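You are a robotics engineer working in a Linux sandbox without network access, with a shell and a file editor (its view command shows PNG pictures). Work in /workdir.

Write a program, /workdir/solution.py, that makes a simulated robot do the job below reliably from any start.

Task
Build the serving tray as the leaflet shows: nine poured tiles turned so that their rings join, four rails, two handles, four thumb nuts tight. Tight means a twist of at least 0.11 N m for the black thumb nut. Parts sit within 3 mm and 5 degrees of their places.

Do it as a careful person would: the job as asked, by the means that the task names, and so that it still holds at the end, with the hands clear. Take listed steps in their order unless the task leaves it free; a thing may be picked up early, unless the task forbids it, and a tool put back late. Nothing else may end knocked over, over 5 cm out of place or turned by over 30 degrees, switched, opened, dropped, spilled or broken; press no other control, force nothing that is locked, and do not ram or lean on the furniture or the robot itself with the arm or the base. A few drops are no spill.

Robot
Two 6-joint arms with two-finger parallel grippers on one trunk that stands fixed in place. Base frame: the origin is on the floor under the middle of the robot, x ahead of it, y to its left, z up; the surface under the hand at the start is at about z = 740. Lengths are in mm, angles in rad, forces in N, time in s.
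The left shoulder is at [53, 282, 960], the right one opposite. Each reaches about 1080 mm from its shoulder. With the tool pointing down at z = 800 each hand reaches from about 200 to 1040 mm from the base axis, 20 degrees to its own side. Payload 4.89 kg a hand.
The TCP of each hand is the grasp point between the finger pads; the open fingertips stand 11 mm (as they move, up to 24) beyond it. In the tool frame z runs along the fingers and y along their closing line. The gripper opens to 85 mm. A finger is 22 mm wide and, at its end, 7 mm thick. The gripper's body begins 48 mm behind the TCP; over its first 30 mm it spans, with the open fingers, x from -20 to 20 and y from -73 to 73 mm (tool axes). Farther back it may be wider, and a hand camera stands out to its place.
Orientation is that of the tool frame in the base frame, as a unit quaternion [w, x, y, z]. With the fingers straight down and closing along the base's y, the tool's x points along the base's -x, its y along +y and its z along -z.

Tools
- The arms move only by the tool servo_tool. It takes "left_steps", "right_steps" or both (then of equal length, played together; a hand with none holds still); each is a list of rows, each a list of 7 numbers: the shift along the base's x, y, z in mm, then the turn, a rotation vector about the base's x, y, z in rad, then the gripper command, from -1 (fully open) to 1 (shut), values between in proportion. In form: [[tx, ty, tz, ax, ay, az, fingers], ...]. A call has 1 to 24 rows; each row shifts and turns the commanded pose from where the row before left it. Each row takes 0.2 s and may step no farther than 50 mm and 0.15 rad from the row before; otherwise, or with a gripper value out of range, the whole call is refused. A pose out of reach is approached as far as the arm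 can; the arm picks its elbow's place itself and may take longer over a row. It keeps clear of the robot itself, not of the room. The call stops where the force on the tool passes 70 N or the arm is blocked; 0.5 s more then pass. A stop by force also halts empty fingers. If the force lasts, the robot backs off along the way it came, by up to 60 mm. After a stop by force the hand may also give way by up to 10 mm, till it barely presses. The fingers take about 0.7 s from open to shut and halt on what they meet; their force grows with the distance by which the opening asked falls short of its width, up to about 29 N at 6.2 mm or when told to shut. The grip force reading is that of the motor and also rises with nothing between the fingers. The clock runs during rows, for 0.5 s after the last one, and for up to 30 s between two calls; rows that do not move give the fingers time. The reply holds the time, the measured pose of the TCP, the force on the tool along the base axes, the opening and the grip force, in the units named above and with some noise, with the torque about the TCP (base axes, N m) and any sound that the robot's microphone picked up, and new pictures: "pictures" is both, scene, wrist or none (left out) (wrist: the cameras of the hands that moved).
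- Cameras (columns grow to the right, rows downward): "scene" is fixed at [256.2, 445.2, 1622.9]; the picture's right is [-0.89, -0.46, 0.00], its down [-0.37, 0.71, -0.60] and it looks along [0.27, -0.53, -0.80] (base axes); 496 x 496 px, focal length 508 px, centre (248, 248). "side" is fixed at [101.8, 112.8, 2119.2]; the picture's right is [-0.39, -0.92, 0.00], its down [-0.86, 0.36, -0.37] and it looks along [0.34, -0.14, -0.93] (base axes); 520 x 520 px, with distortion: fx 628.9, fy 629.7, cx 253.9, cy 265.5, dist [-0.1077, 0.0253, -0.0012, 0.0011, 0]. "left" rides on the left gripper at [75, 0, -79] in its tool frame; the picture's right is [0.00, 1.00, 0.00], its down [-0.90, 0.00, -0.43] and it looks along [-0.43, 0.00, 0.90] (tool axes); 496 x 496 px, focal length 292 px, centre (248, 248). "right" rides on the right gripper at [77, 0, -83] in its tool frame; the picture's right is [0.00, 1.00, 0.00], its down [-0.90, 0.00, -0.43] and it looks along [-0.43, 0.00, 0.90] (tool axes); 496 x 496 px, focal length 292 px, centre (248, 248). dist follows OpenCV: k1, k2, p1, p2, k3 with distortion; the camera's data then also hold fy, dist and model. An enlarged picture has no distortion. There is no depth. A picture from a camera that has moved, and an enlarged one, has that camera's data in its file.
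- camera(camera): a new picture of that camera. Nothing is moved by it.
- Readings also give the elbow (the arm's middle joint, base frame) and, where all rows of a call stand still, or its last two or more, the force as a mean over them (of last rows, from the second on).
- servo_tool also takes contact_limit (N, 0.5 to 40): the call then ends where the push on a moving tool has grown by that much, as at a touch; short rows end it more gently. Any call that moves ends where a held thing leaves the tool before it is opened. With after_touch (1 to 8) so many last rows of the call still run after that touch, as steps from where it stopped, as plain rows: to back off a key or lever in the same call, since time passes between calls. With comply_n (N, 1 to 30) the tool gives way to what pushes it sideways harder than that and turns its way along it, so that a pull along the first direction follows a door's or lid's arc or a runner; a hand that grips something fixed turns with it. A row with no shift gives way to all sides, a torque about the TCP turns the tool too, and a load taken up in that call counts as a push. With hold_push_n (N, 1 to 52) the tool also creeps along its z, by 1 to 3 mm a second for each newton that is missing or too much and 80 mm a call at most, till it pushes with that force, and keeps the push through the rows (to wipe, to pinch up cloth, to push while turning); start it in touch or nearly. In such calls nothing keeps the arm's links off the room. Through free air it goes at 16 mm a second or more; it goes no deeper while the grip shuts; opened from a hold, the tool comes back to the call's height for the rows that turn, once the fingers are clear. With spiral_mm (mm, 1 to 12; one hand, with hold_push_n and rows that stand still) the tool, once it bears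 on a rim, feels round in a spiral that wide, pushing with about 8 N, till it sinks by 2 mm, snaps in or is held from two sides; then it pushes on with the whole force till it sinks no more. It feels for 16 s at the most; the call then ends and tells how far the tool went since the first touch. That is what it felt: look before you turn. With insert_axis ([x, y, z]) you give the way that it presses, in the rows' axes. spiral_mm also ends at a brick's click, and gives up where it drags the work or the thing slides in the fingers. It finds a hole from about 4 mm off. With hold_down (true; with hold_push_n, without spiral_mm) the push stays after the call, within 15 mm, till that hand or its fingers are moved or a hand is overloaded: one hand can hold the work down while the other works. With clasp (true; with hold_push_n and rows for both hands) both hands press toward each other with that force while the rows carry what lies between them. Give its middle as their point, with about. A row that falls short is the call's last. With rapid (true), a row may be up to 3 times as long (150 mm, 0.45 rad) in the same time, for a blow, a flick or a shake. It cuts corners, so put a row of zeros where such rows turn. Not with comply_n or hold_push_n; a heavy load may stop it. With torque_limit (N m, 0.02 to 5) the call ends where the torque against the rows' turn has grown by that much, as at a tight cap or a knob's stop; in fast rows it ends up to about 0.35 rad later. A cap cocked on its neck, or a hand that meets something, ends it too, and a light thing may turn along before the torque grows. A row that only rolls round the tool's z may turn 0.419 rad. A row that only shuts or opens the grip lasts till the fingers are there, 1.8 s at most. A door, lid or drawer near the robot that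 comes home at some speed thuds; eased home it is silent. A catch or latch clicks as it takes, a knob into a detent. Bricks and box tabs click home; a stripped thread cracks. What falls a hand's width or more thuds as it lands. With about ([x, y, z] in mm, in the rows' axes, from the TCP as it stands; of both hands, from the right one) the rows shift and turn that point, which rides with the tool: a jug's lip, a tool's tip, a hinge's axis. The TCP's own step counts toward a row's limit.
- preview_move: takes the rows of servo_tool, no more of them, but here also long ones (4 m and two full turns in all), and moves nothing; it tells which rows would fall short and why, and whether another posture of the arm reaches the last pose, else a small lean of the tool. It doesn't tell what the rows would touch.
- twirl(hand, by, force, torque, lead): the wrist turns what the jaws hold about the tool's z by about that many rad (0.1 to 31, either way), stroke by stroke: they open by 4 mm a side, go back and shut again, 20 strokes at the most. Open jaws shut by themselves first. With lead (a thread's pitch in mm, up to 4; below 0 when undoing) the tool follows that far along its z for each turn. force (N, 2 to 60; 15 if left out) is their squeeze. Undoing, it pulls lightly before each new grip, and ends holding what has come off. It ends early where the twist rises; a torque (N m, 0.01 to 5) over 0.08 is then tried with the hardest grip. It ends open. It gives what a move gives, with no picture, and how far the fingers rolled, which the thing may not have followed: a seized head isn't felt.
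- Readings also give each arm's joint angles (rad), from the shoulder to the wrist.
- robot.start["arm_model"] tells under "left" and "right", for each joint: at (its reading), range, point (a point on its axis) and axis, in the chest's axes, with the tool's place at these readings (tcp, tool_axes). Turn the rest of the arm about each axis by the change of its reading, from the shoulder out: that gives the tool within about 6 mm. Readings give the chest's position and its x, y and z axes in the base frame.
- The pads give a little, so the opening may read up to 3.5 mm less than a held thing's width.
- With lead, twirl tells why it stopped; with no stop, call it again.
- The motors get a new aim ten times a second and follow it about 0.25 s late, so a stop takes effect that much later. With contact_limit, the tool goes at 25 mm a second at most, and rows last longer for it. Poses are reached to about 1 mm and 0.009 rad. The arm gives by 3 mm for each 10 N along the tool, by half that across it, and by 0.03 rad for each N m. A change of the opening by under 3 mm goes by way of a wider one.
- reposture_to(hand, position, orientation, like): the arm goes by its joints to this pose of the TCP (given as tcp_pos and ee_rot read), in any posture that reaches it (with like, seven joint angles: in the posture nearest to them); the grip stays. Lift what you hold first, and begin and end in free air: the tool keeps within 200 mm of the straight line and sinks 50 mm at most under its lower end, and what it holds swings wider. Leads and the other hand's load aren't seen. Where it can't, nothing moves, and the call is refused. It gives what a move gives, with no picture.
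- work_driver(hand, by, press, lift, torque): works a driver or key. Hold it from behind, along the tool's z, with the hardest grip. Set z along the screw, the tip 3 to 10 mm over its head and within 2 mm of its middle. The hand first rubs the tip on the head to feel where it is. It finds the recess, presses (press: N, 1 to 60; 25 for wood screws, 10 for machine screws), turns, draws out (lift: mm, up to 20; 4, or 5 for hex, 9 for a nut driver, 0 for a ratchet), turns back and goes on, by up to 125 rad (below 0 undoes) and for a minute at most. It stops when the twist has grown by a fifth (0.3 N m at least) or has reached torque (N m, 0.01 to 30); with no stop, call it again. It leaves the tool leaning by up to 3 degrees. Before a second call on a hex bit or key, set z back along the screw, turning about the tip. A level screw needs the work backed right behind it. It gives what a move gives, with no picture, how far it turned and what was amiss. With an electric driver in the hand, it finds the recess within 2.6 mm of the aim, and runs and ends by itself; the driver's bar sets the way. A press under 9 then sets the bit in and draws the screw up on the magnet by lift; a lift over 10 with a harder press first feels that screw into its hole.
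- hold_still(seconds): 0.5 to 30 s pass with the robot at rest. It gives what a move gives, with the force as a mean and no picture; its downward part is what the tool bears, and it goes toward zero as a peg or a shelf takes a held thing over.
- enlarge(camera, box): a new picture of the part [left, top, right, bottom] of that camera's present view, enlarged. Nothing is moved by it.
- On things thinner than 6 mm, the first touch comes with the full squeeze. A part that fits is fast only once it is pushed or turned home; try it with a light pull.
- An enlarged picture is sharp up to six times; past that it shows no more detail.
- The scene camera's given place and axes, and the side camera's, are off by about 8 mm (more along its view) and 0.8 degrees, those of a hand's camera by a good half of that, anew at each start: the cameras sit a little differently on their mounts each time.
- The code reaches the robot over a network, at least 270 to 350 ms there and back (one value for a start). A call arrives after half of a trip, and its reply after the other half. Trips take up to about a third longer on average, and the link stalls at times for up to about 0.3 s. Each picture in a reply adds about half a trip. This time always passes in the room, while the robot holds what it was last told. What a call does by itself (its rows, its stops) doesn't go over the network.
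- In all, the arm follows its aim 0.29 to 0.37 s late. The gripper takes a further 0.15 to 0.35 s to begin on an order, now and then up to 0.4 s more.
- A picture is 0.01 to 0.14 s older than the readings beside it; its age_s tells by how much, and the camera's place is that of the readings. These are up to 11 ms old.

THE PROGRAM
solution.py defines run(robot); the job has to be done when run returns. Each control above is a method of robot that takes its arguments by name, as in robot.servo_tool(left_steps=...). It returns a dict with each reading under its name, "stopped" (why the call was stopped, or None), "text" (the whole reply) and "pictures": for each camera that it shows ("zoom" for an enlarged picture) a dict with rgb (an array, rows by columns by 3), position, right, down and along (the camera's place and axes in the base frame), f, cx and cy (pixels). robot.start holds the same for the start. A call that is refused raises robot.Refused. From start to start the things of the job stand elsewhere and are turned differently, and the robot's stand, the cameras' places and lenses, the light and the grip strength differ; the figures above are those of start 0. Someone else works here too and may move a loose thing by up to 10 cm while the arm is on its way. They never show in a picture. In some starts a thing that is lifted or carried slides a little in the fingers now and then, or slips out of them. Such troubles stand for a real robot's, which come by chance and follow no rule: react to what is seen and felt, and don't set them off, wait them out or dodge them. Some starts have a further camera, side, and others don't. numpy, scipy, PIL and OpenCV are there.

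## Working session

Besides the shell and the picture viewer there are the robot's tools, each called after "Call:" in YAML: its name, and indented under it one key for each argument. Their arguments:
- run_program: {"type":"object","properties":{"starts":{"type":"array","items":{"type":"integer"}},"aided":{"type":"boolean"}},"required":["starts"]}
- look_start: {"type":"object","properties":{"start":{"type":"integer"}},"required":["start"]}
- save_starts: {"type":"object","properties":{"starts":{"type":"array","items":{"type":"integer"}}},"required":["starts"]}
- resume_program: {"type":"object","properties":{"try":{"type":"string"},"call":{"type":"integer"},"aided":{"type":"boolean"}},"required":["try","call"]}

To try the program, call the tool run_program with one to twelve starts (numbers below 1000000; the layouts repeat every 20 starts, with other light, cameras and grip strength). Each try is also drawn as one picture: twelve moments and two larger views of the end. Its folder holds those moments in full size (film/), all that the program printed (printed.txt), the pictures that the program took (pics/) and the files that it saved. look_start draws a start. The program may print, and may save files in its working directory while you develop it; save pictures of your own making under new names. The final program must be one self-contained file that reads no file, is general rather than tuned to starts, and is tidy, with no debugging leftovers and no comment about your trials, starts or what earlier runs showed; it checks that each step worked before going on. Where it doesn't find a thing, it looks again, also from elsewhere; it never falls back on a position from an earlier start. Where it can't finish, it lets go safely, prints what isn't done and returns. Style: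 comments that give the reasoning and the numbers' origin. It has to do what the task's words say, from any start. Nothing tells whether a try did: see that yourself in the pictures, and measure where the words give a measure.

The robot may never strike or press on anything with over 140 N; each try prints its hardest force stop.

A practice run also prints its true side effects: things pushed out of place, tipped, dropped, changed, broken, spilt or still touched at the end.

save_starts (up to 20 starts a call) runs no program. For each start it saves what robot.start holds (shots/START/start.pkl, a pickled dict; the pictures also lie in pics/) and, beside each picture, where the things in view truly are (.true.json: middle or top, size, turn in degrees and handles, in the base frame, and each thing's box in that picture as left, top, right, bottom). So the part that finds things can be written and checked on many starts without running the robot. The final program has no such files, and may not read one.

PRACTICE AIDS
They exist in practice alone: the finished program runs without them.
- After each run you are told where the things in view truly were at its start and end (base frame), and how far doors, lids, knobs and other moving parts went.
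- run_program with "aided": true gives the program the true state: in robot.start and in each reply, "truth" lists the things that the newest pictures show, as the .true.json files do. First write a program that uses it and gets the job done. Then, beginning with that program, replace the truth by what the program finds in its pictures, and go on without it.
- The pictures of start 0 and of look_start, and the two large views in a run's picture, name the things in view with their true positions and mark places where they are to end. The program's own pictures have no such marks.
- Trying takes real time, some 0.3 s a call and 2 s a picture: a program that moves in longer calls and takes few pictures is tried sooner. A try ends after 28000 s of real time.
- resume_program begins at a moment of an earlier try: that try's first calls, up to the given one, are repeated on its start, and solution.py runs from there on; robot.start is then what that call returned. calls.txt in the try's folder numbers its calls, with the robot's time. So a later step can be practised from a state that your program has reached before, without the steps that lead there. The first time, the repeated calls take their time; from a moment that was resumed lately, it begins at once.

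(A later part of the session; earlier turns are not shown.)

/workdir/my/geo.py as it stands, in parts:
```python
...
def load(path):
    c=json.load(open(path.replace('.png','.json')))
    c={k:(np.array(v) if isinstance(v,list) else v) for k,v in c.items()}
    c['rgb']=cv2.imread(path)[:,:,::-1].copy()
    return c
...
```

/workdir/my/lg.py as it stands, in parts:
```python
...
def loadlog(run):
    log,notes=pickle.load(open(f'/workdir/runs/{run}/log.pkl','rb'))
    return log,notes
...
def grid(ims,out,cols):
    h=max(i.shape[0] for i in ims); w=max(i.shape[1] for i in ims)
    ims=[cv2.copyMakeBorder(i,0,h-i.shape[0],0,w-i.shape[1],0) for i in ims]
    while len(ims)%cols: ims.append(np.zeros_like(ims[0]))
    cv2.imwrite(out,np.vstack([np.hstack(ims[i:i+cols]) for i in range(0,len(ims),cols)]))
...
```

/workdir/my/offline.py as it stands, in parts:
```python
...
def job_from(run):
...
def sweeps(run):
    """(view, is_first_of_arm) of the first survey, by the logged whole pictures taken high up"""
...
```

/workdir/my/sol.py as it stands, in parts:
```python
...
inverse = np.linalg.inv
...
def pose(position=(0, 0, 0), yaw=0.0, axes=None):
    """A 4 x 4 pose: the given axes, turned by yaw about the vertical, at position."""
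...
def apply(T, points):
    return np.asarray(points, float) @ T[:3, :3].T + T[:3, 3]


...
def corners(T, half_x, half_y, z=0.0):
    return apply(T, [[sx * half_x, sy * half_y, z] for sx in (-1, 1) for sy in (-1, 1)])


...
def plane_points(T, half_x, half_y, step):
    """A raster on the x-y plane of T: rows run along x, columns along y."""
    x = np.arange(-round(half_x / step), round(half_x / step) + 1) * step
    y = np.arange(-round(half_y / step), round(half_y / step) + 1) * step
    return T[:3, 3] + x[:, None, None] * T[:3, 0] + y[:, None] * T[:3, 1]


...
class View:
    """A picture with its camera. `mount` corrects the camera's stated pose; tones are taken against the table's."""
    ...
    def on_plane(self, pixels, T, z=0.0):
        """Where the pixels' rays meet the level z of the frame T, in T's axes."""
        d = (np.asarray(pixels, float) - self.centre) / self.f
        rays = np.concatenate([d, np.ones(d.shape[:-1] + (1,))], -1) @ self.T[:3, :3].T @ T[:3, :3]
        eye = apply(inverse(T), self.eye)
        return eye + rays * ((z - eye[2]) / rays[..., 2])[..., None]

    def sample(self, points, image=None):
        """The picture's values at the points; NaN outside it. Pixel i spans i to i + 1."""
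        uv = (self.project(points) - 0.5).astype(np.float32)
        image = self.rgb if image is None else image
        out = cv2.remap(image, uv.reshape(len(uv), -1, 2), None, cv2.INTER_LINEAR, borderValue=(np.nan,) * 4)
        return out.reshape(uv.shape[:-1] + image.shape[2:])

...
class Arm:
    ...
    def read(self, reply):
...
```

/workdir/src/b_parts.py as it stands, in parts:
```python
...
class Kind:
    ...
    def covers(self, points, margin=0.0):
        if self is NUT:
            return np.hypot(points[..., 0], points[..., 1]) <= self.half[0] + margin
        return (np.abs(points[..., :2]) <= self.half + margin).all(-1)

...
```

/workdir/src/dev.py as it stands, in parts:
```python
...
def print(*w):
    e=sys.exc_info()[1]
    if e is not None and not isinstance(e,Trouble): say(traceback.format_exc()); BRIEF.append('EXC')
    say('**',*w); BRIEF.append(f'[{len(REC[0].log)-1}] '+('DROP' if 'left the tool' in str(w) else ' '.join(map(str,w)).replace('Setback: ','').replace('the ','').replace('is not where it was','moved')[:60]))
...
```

View /workdir/my/o.png

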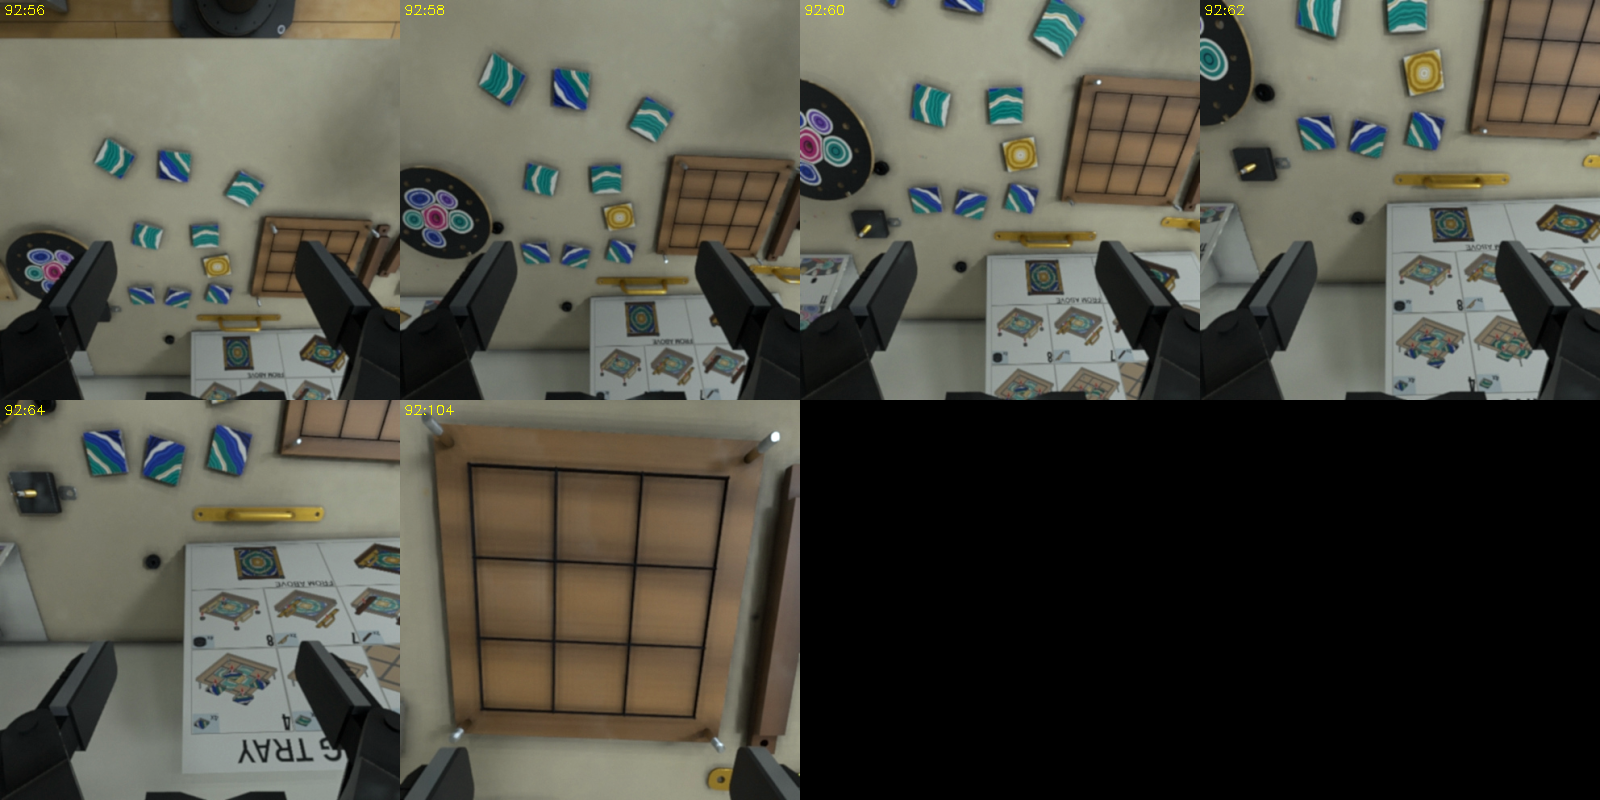

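View /workdir/runs/023_start92/film.png

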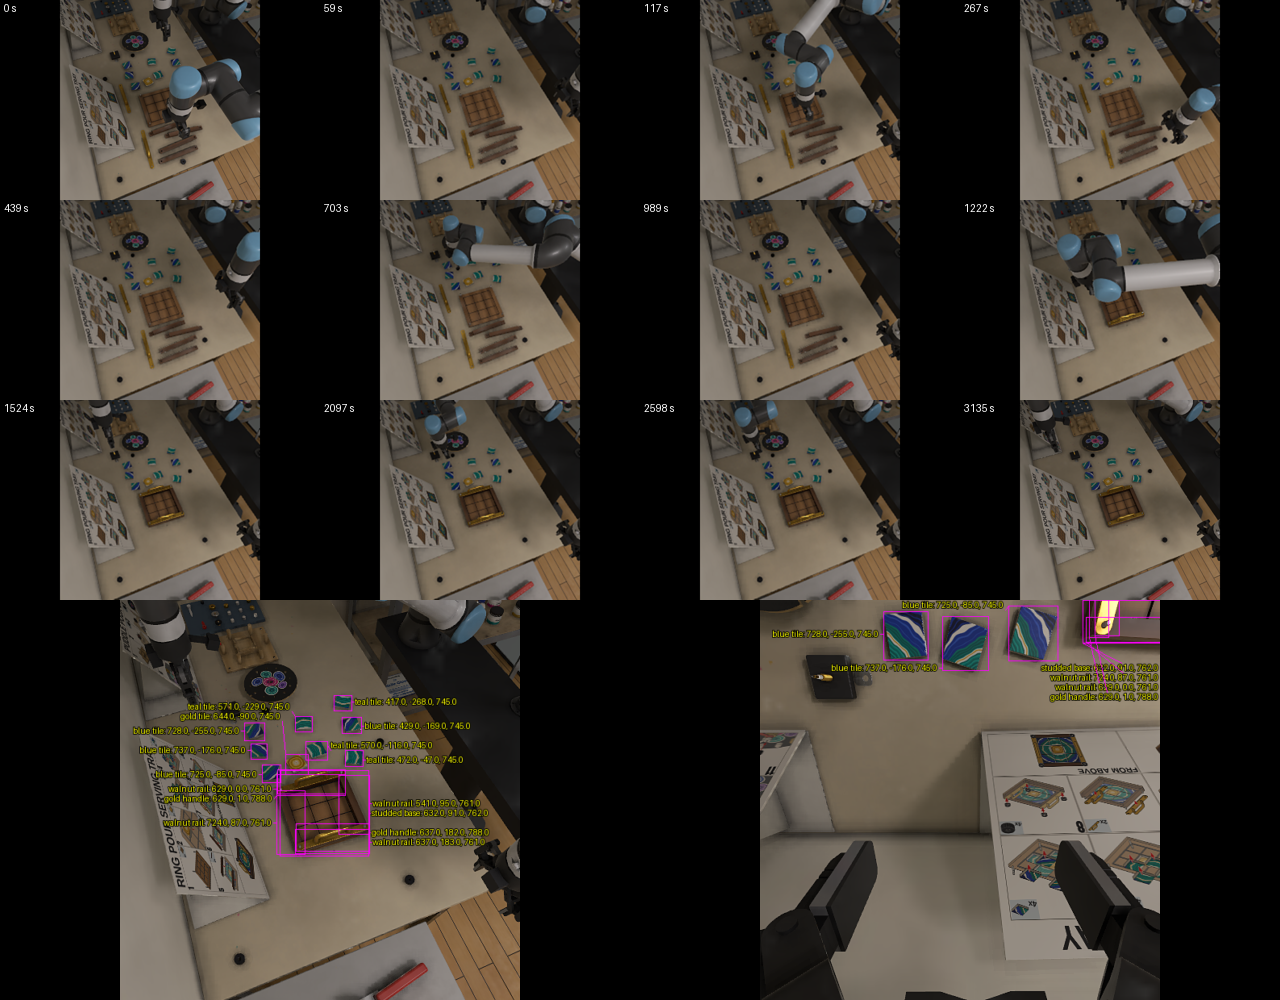

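```bash
cd /workdir; ls -d runs/*_start{12,32,52,72,92} 2>/dev/null; for r in runs/*_start{12,32,52,72}; do [ -f $r/dev.txt ] && { echo $r; grep -A4 "PICK thumb nut right" $r/dev.txt | cut -c1-200 | head -30; }; done; ls shots | head -30; python3 - <<'E'
import sys; sys.path.insert(0,'/workdir/my')
from offline import *
E
```

```text
runs/009_start32
runs/012_start52
runs/016_start72
runs/020_start32
runs/023_start92
runs/020_start32
runs/016_start72
0
1
10
11
12
13
14
15
16
17
18
19
2
3
4
5
6
7
8
9
```

View /workdir/my/map.png

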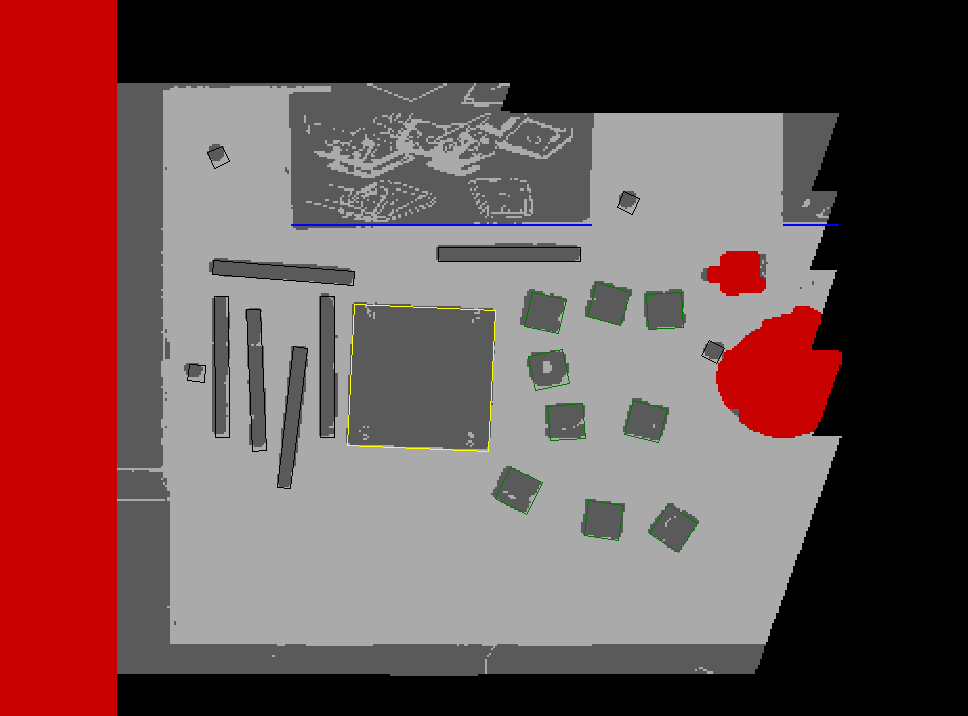

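```bash
cd /workdir; for r in runs/009_start32 runs/012_start52 runs/016_start72 runs/020_start32; do echo == $r; ls $r | tr '\n' ' '; cat $r/printed.txt | tail -5 | cut -c1-300; grep -h "nut" $r/dev.txt $r/printed.txt 2>/dev/null | cut -c1-200 | head -20; done; python3 -c "
import json
d=json.load(open('/workdir/shots/12/pics/000_side.true.json')) if __import__('os').path.exists('/workdir/shots/12/pics/000_side.true.json') else None
print(json.dumps(d)[:200])"; ls shots/12 shots/12/*
```

```text
== runs/009_start32
calls.txt film film.png log.pkl pics printed.txt solution.py 0.71 [632.  94. 750.]
CAL right [631.38  91.47 752.17] -2.58 [-0.3   1.59 -3.84  0.25 -0.31  0.03] 45
CAL left [631.52  91.13 751.86] -2.55 [ 1.63 -4.92 -1.36 -0.23 -0.16 -0.34] 41
== runs/012_start52
calls.txt film film.png log.pkl pics printed.txt solution.py [15] calibrated left [631.71  91.26 752.52] -2.5953558777759977 [-3.31  3.12 -6.99 -0.01 -0.    0.  ] 40
[38] calibrated right [631.46  90.9  752.05] -2.5214769423359105 [ 3.36  1.41 -0.81 -0.01 -0.    0.  ] 45
[48] stock {'middle tile': [0.88], 'edge tile': [0.92, 0.92, 0.92, 0.92], 'corner tile': [0.91, 0.91, 0.91, 0.9], 'lower rail': [0.86, 0.85], 'upper rail': [0.84, 0.83], 'handle': [0.89, 0.84], 'thumb nut': [0.88, 0.87, 0.84, 0.75]} 849.0 459.0 249.0
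[59] real 183.2011501789093
[48] stock {'middle tile': [0.88], 'edge tile': [0.92, 0.92, 0.92, 0.92], 'corner tile': [0.91, 0.91, 0.91, 0.9], 'lower rail': [0.86, 0.85], 'upper rail': [0.84, 0.83], 'handle': [0.89, 0.84], 'thumb
== runs/016_start72
calls.txt dev.txt film film.png log.pkl pics printed.txt solution.py left to do: 19 | EXC Trouble('the right arm does not get to [ 981. -154. 1051.]')
== runs/020_start32
calls.txt dev.txt film film.png log.pkl pics printed.txt solution.py left to do: 5 | EXC Trouble('too many setbacks in a row')
[66 170s] STOCK base [631.61  91.51 751.89] -2.6 foot 846.0 {'middle tile': [0.89], 'edge tile': [0.94, 0.93, 0.93, 0.93], 'corner tile': [0.92, 0.92, 0.91, 0.91], 'lower rail': [0.89, 0.87], 'upper r
null
shots/12/start.pkl

shots/12:
pics
start.pkl

shots/12/pics:
000_left.json
000_left.png
000_right.json
000_right.png
000_scene.json
000_scene.png
000_side.json
000_side.png
```

```bash
cd /workdir; for l in $(seq 0 19); do echo -n "L$l: "; for r in runs/0*_start*; do s=${r##*start}; if [ $((s%20)) = $l ] && [ -f $r/dev.txt ]; then echo -n "${r##runs/}=$(grep -o 'left to do: [0-9?]*' $r/printed.txt | cut -d' ' -f4)/n$(grep -c 'TIGHTEN' $r/dev.txt) "; fi; done; echo; done; python3 my/show.py 3 530 023_start92:108,110,112,114,116,118
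```

```text
L0: 017_start80=10/n0 018_start80=15/n0 021_start80=0/n4 
L1: 017_start81=0/n0 019_start21=5/n0 
L2: 015_start62=19/n0 017_start82=0/n0 019_start22=5/n0 
L3: 015_start63=19/n0 017_start83=19/n0 019_start23=5/n0 021_start83=0/n4 
L4: 015_start64=19/n0 017_start84=0/n0 019_start24=8/n0 
L5: 015_start65=19/n0 017_start85=1/n0 018_start85=5/n4 019_start25=5/n0 021_start85=1/n3 022_start85=3/n17 023_start85=0/n4 
L6: 015_start66=19/n0 019_start26=5/n0 022_start86=3/n17 023_start86=0/n4 
L7: 015_start67=1/n0 020_start27=0/n2 022_start87=10/n0 
L8: 016_start68=17/n0 020_start28=5/n0 022_start88=3/n17 
L9: 016_start69=0/n0 020_start29=2/n1 022_start89=3/n7 023_start89=0/n4 
L10: 016_start70=7/n0 020_start30=19/n0 021_start30=0/n4 022_start90=4/n7 023_start90=0/n4 
L11: 016_start71=0/n0 020_start31=6/n0 023_start91=0/n4 
L12: 016_start72=19/n0 020_start32=5/n0 023_start92=4/n0 
L13: 016_start73=9/n0 
L14: 017_start74=15/n0 018_start74=0/n4 
L15: 017_start75=11/n0 018_start75=16/n0 021_start75=0/n4 
L16: 017_start76=1/n0 018_start76=0/n4 
L17: 017_start77=0/n0 
L18: 017_start78=0/n0 
L19: 017_start79=11/n0 018_start79=15/n0 021_start79=2/n2 
```

View /workdir/my/o.png

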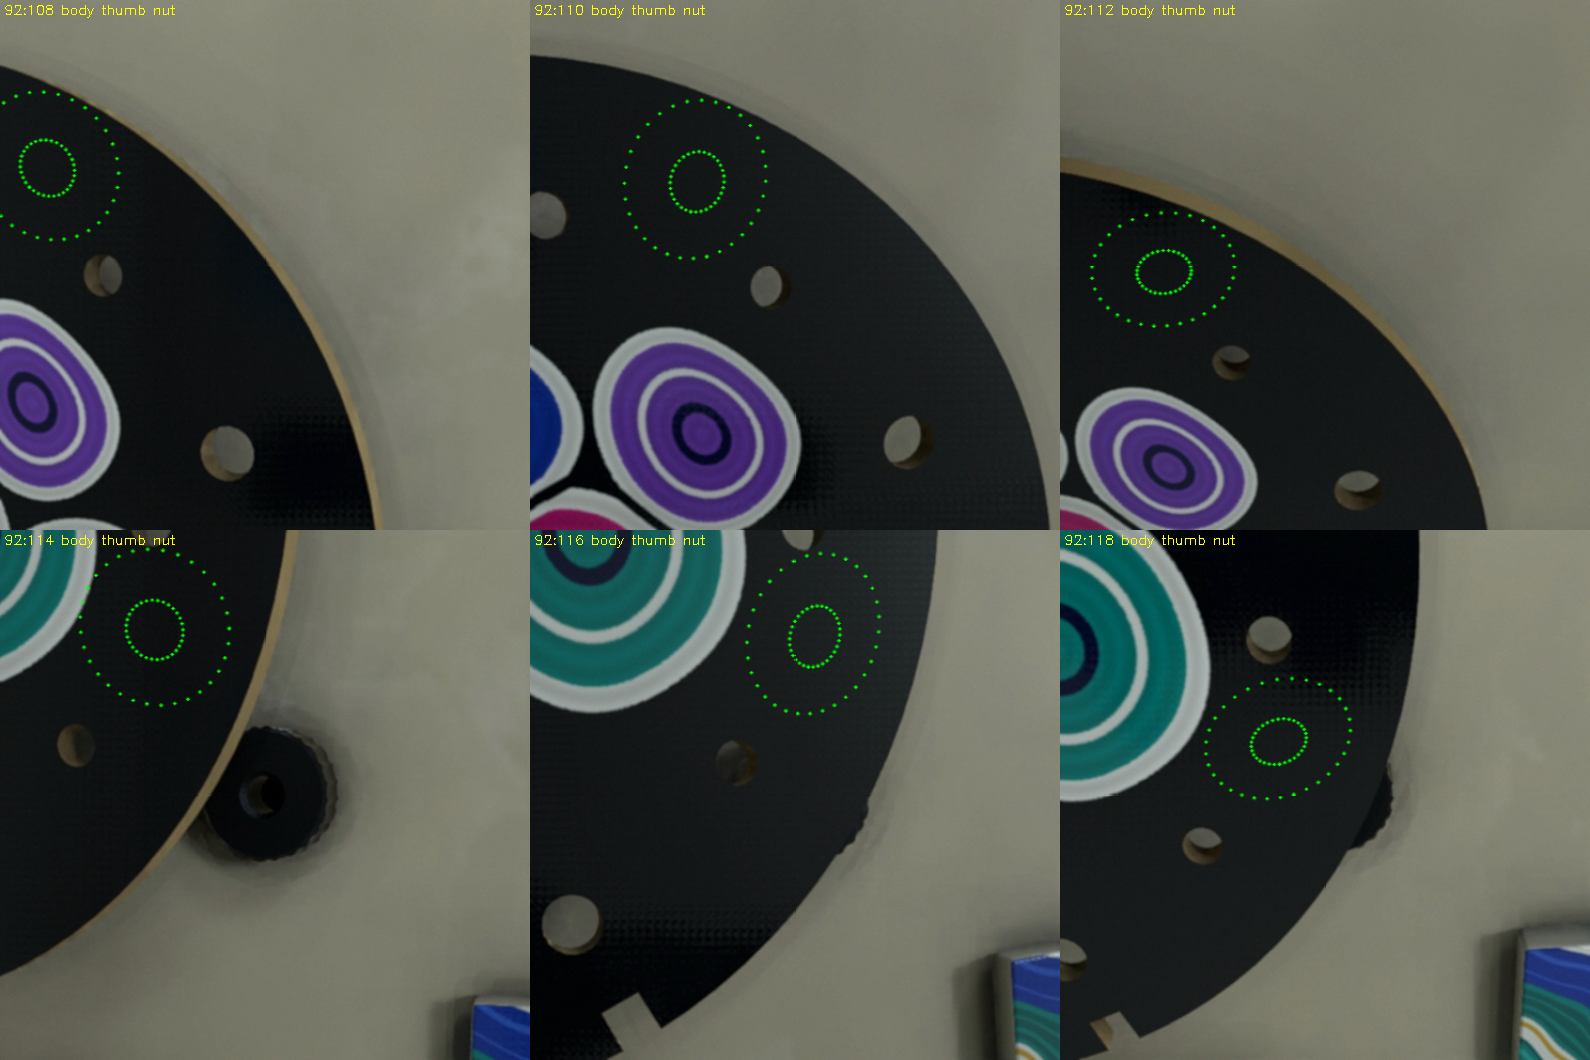

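```bash
cd /workdir; cat > /tmp/t9.py <<'E'
import sys; sys.path.insert(0,'/workdir/my')
from offline import *
j=job_from('023_start92'); log,notes=loadlog('023_start92')
m=j.arms[1].mount
def V(i): return View(pic(log,i),m)
def tri(obs):
    A=np.zeros((3,3)); b=np.zeros(3)
    for i,uv in obs:
        v=V(i); uv=np.array(uv)*len(v.rgb)/530
        d=v.T[:3,:3]@np.r_[(uv-v.centre)/v.f,1]; d/=np.linalg.norm(d)
        P=np.eye(3)-np.outer(d,d); A+=P; b+=P@v.eye
    return np.linalg.solve(A,b)
print(tri([(108,(228,453)),(110,(909-530,442)),(112,(1358-1060,490))]))
print(tri([(108,(103,275)),(110,(770-530,286)),(112,(1231-1060,362))]))
h=tri([(114,(76,745-530)),(116,(737-530,762-530)),(118,(1202-1060,845-530))]); print(h)
for i,pts in ((116,[(937-530,0),(905-530,720-530),(800-530,915-530),(665-530,1025-530)]),(110,[(0,55),(705-530,97),(900-530,230),(1040-530,500)])):
    v=V(i); print(v.eye.round(), v.on_plane(np.array(pts)*len(v.rgb)/530,pose(),h[2]).round(1))
P=np.concatenate([V(i).on_plane(np.array(pts)*len(V(i).rgb)/530,pose(),h[2])[:,:2] for i,pts in ((116,[(937-530,0),(905-530,720-530),(800-530,915-530),(665-530,1025-530)]),(110,[(0,55),(705-530,97),(900-530,230),(1040-530,500)]))])
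f=least_squares(lambda x:np.linalg.norm(P-x[:2],axis=1)-x[2],[640,-400,80]); print(f.x,f.fun, np.linalg.norm(f.x[:2]-[670,-326]))
print(V(114).on_plane(np.array([[272,793-530]])*len(V(114).rgb)/530,pose(),751))
print(log[100][2]['right_tcp_pos'],log[100][2]['right_wrist_force'],log[100][2]['stopped'])
E
python3 /tmp/t9.py
```

```text
[ 595.32 -340.06  786.36]
[ 568.62 -362.41  786.31]
[ 661.9  -346.34  786.64]
[ 658. -384.  953.] [[ 629.9 -313.5  786.6]
 [ 656.8 -319.1  786.6]
 [ 685.7 -337.6  786.6]
 [ 701.1 -360.5  786.6]]
[ 557. -405.  953.] [[ 535.7 -394.5  786.6]
 [ 541.4 -370.6  786.6]
 [ 561.2 -340.9  786.6]
 [ 608.1 -315.6  786.6]]
[ 624.13 -401.93   88.35] [ 0.28  0.66  0.71 -0.92  0.39  0.16 -0.69 -0.58] 88.70978872880035
[[ 669.39 -323.1   751.  ]]
[668.7, -324.5, 801.6] [0.5, 1.3, 0.1] None
```

Call:
look_start:
  start: 92

```text
time_s: 0.0
left_tcp_pos: [660.5, 318.2, 1036.4]
left_ee_rot: [0.0, 0.0, 1.0, 0.0]
left_wrist_force: [0.1, 0.2, -0.1]
left_moment: [0.01, -0.01, 0.0]
left_grip_width: 85.2
left_finger_force: 0.0
left_joint angles: [-0.054, 0.269, 0.0, 1.536, 1.805, 1.571, -0.054]
left_elbow: [173.6, 421.1, 1373.7]
right_tcp_pos: [546.3, -124.7, 1060.9]
right_ee_rot: [0.0, 0.0, 1.0, 0.0]
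right_wrist_force: [0.2, 0.2, 0.0]
right_moment: [-0.06, -0.05, 0.03]
right_grip_width: 85.2
right_finger_force: 0.0
right_joint angles: [0.307, 0.162, 0.0, 1.606, 1.768, 1.571, 0.307]
right_elbow: [123.2, -392.1, 1381.4]
chest position: [-0.2, 0.1, 960.0]
chest axes: [[1.0, 0.0, 0.0], [0.0, 1.0, 0.0], [0.0, 0.0, 1.0]]
pictures: runs/024_start92/pics/000_scene.png, runs/024_start92/pics/000_right.png, runs/024_start92/pics/000_left.png, runs/024_start92/pics/000_side.png
```

```bash
cd /workdir; python3 - <<'E'
import cv2,numpy as np
ims=[cv2.imread(f'runs/024_start92/pics/000_{n}.png') for n in ('scene','side','right')]
print([i.shape for i in ims])
ims=[cv2.resize(i,(660,660)) for i in ims]
cv2.imwrite('my/o.png',np.hstack(ims))
E
python3 - <<'E'
import sys; sys.path.insert(0,'/workdir/my')
from offline import *
import pickle
ims=[]
for s in range(20):
    st=pickle.load(open(f'/workdir/shots/{s}/start.pkl','rb'))
    v=View(st['pictures']['scene'])
    P=plane_points(pose([700,0,745]),330,620,2.6)
    im=np.nan_to_num(v.sample(P))[::-1,::-1]
    im=bgr(im*1.3).copy(); cv2.putText(im,str(s),(5,20),0,.7,(0,255,255),2); ims.append(im)
cv2.imwrite('/workdir/my/o2.png',np.vstack([np.hstack(ims[i:i+4]) for i in range(0,20,4)]))
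E
```

```text
[(496, 496, 3), (520, 520, 3), (496, 496, 3)]
```

View /workdir/my/o2.png

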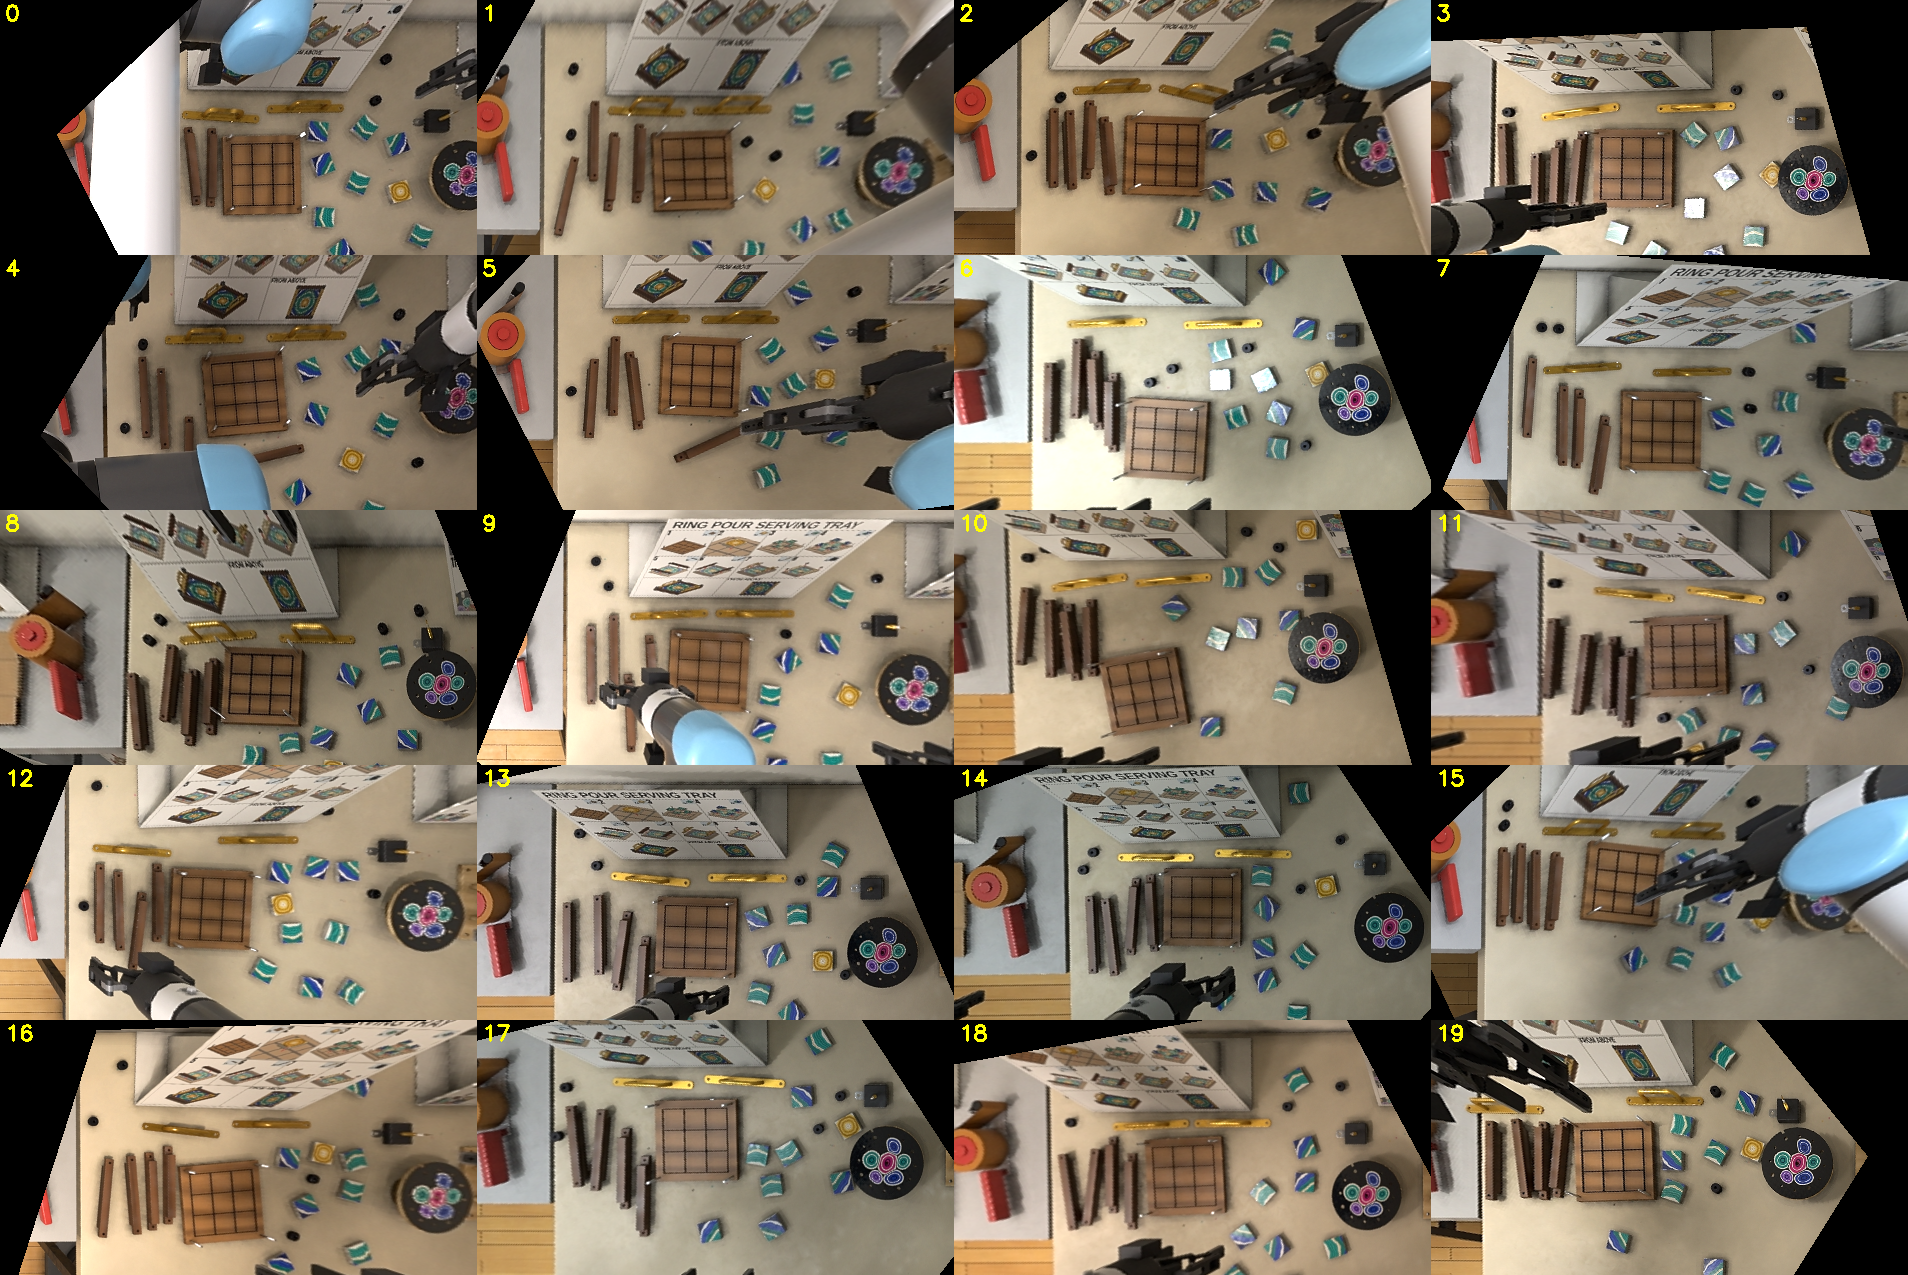

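```bash
cd /workdir; cat > /tmp/t10.py <<'E'
import sys; sys.path.insert(0,'/workdir/my')
from offline import *
import os
best={}
for r in sorted(glob.glob('/workdir/runs/0*_start*')):
    if os.path.exists(r+'/dev.txt') and 'STOCK' in open(r+'/dev.txt').read(): best[int(r.split('start')[1])%20]=r.split('/')[-1]
ims=[]
for l in sorted(best):
    run=best[l]
    try: j=job_from(run); vs=[v for v,_ in sweeps(run)]
    except Exception as e: print(l,run,repr(e)); continue
    vs=[v for v in vs if v.eye[1]<0]
    P=plane_points(pose([640,-400,j.table.z+46.3]),200,200,1.0)
    A=np.array([v.sample(P).mean(-1) for v in vs]); 
    med=np.nanmedian(A[:, 100:300,300:]); mx=np.nanmax(A,0)
    dark=np.uint8(mx<0.45*med)
    cs,_=cv2.findContours(cv2.morphologyEx(dark,cv2.MORPH_OPEN,np.ones((3,3))),cv2.RETR_EXTERNAL,cv2.CHAIN_APPROX_NONE)
    c=max(cs,key=cv2.contourArea); h=cv2.convexHull(c)[:,0]; pts=P[h[:,1],h[:,0],:2]
    f=least_squares(lambda x:np.linalg.norm(pts-x,axis=1)-88,[640,-410],loss='cauchy',f_scale=1.5)
    out=[]
    for p in j.loose:
        q=plane_points(p.T,*p.kind.half,1).reshape(-1,3); q=q[p.kind.covers(apply(inverse(p.T),q),0.1)]
        d=np.linalg.norm(q[:,:2]-f.x,axis=1).min()-88; dc=np.linalg.norm(p.T[:2,3]-f.x)-88
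        if d<25: out.append(f'{p.kind.name} edge {d:.0f} centre {dc:.0f} dir {np.degrees(np.arctan2(*(p.T[:2,3]-f.x)[::-1])):.0f}')
    print(l,run,len(j.loose),'dial',f.x.round(),'rel',(f.x-[j.table.foot,j.table.left]).round(),'eye y',round(vs[0].eye[1]),out)
    im=bgr(np.nan_to_num(np.nanmedian([v.sample(P) for v in vs],0))*1.3).copy()
    cv2.circle(im,(int(f.x[1]+600),int(f.x[0]-440)),88,(0,0,255),1)
    for p in j.loose:
        q=corners(p.T,*p.kind.half)[[0,1,3,2]]; cv2.polylines(im,[np.int32(np.c_[q[:,1]+600,q[:,0]-440])],True,(0,255,0),1)
    im=im[::-1,::-1].copy(); cv2.putText(im,str(l),(5,20),0,.7,(0,255,255),2); ims.append(im)
grid(ims,'/workdir/my/o.png',5)
E
python3 /tmp/t10.py 2>&1 | grep -v -i warn
```

```text
  med=np.nanmedian(A[:, 100:300,300:]); mx=np.nanmax(A,0)
  im=bgr(np.nan_to_num(np.nanmedian([v.sample(P) for v in vs],0))*1.3).copy()
0 021_start80 19 dial [ 638. -409.] rel [-163. -718.] eye y -275 ['edge tile edge -5 centre 20 dir 50', 'edge tile edge 2 centre 37 dir 127', 'corner tile edge -88 centre -60 dir -8', 'middle tile edge -18 centre 9 dir -173']
1 019_start21 19 dial [ 573. -401.] rel [-228. -860.] eye y -144 ['edge tile edge 14 centre 46 dir 137', 'corner tile edge 16 centre 49 dir 60']
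2 019_start22 19 dial [ 623. -402.] rel [-232. -858.] eye y -129 ['thumb nut edge 20 centre 32 dir 56', 'corner tile edge 18 centre 49 dir 139']
3 021_start83 19 dial [ 572. -400.] rel [-226. -859.] eye y -125 ['middle tile edge -1 centre 34 dir 85']
4 019_start24 19 dial [ 623. -501.] rel [-220. -858.] eye y -216 []
5 023_start85 19 dial [ 672. -451.] rel [-219. -859.] eye y -177 ['thumb nut edge 19 centre 31 dir 113']
6 023_start86 18 dial [ 673. -451.] rel [-233. -859.] eye y -179 ['middle tile edge -1 centre 34 dir 63']
7 022_start87 19 dial [ 574. -450.] rel [-227. -858.] eye y -176 []
8 022_start88 19 dial [ 574. -551.] rel [-215. -860.] eye y -276 []
9 023_start89 19 dial [ 574. -451.] rel [-227. -859.] eye y -178 ['middle tile edge 6 centre 41 dir 101']
10 023_start90 18 dial [ 673. -351.] rel [-227. -858.] eye y -76 ['corner tile edge 3 centre 37 dir 58']
11 023_start91 19 dial [ 592. -431.] rel [-260. -737.] eye y -279 ['thumb nut edge -45 centre -33 dir 59', 'edge tile edge -48 centre -12 dir -157']
12 023_start92 19 dial [ 624. -402.] rel [-225. -858.] eye y -128 ['thumb nut edge -11 centre 1 dir 59']
13 016_start73 19 dial [ 573. -451.] rel [-231. -859.] eye y -215 ['thumb nut edge 22 centre 34 dir 123']
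14 018_start74 19 dial [ 622. -499.] rel [-227. -859.] eye y -226 []
15 021_start75 19 dial [ 674. -401.] rel [-220. -860.] eye y -126 ['middle tile edge -8 centre 26 dir 110']
16 018_start76 19 dial [ 572. -450.] rel [-226. -858.] eye y -174 []
17 017_start77 19 dial [ 673. -450.] rel [-227. -858.] eye y -217 ['corner tile edge 17 centre 46 dir 117', 'middle tile edge 10 centre 42 dir 52']
18 017_start78 19 dial [ 573. -450.] rel [-216. -858.] eye y -210 []
19 021_start79 19 dial [ 623. -350.] rel [-217. -857.] eye y -79 []
```

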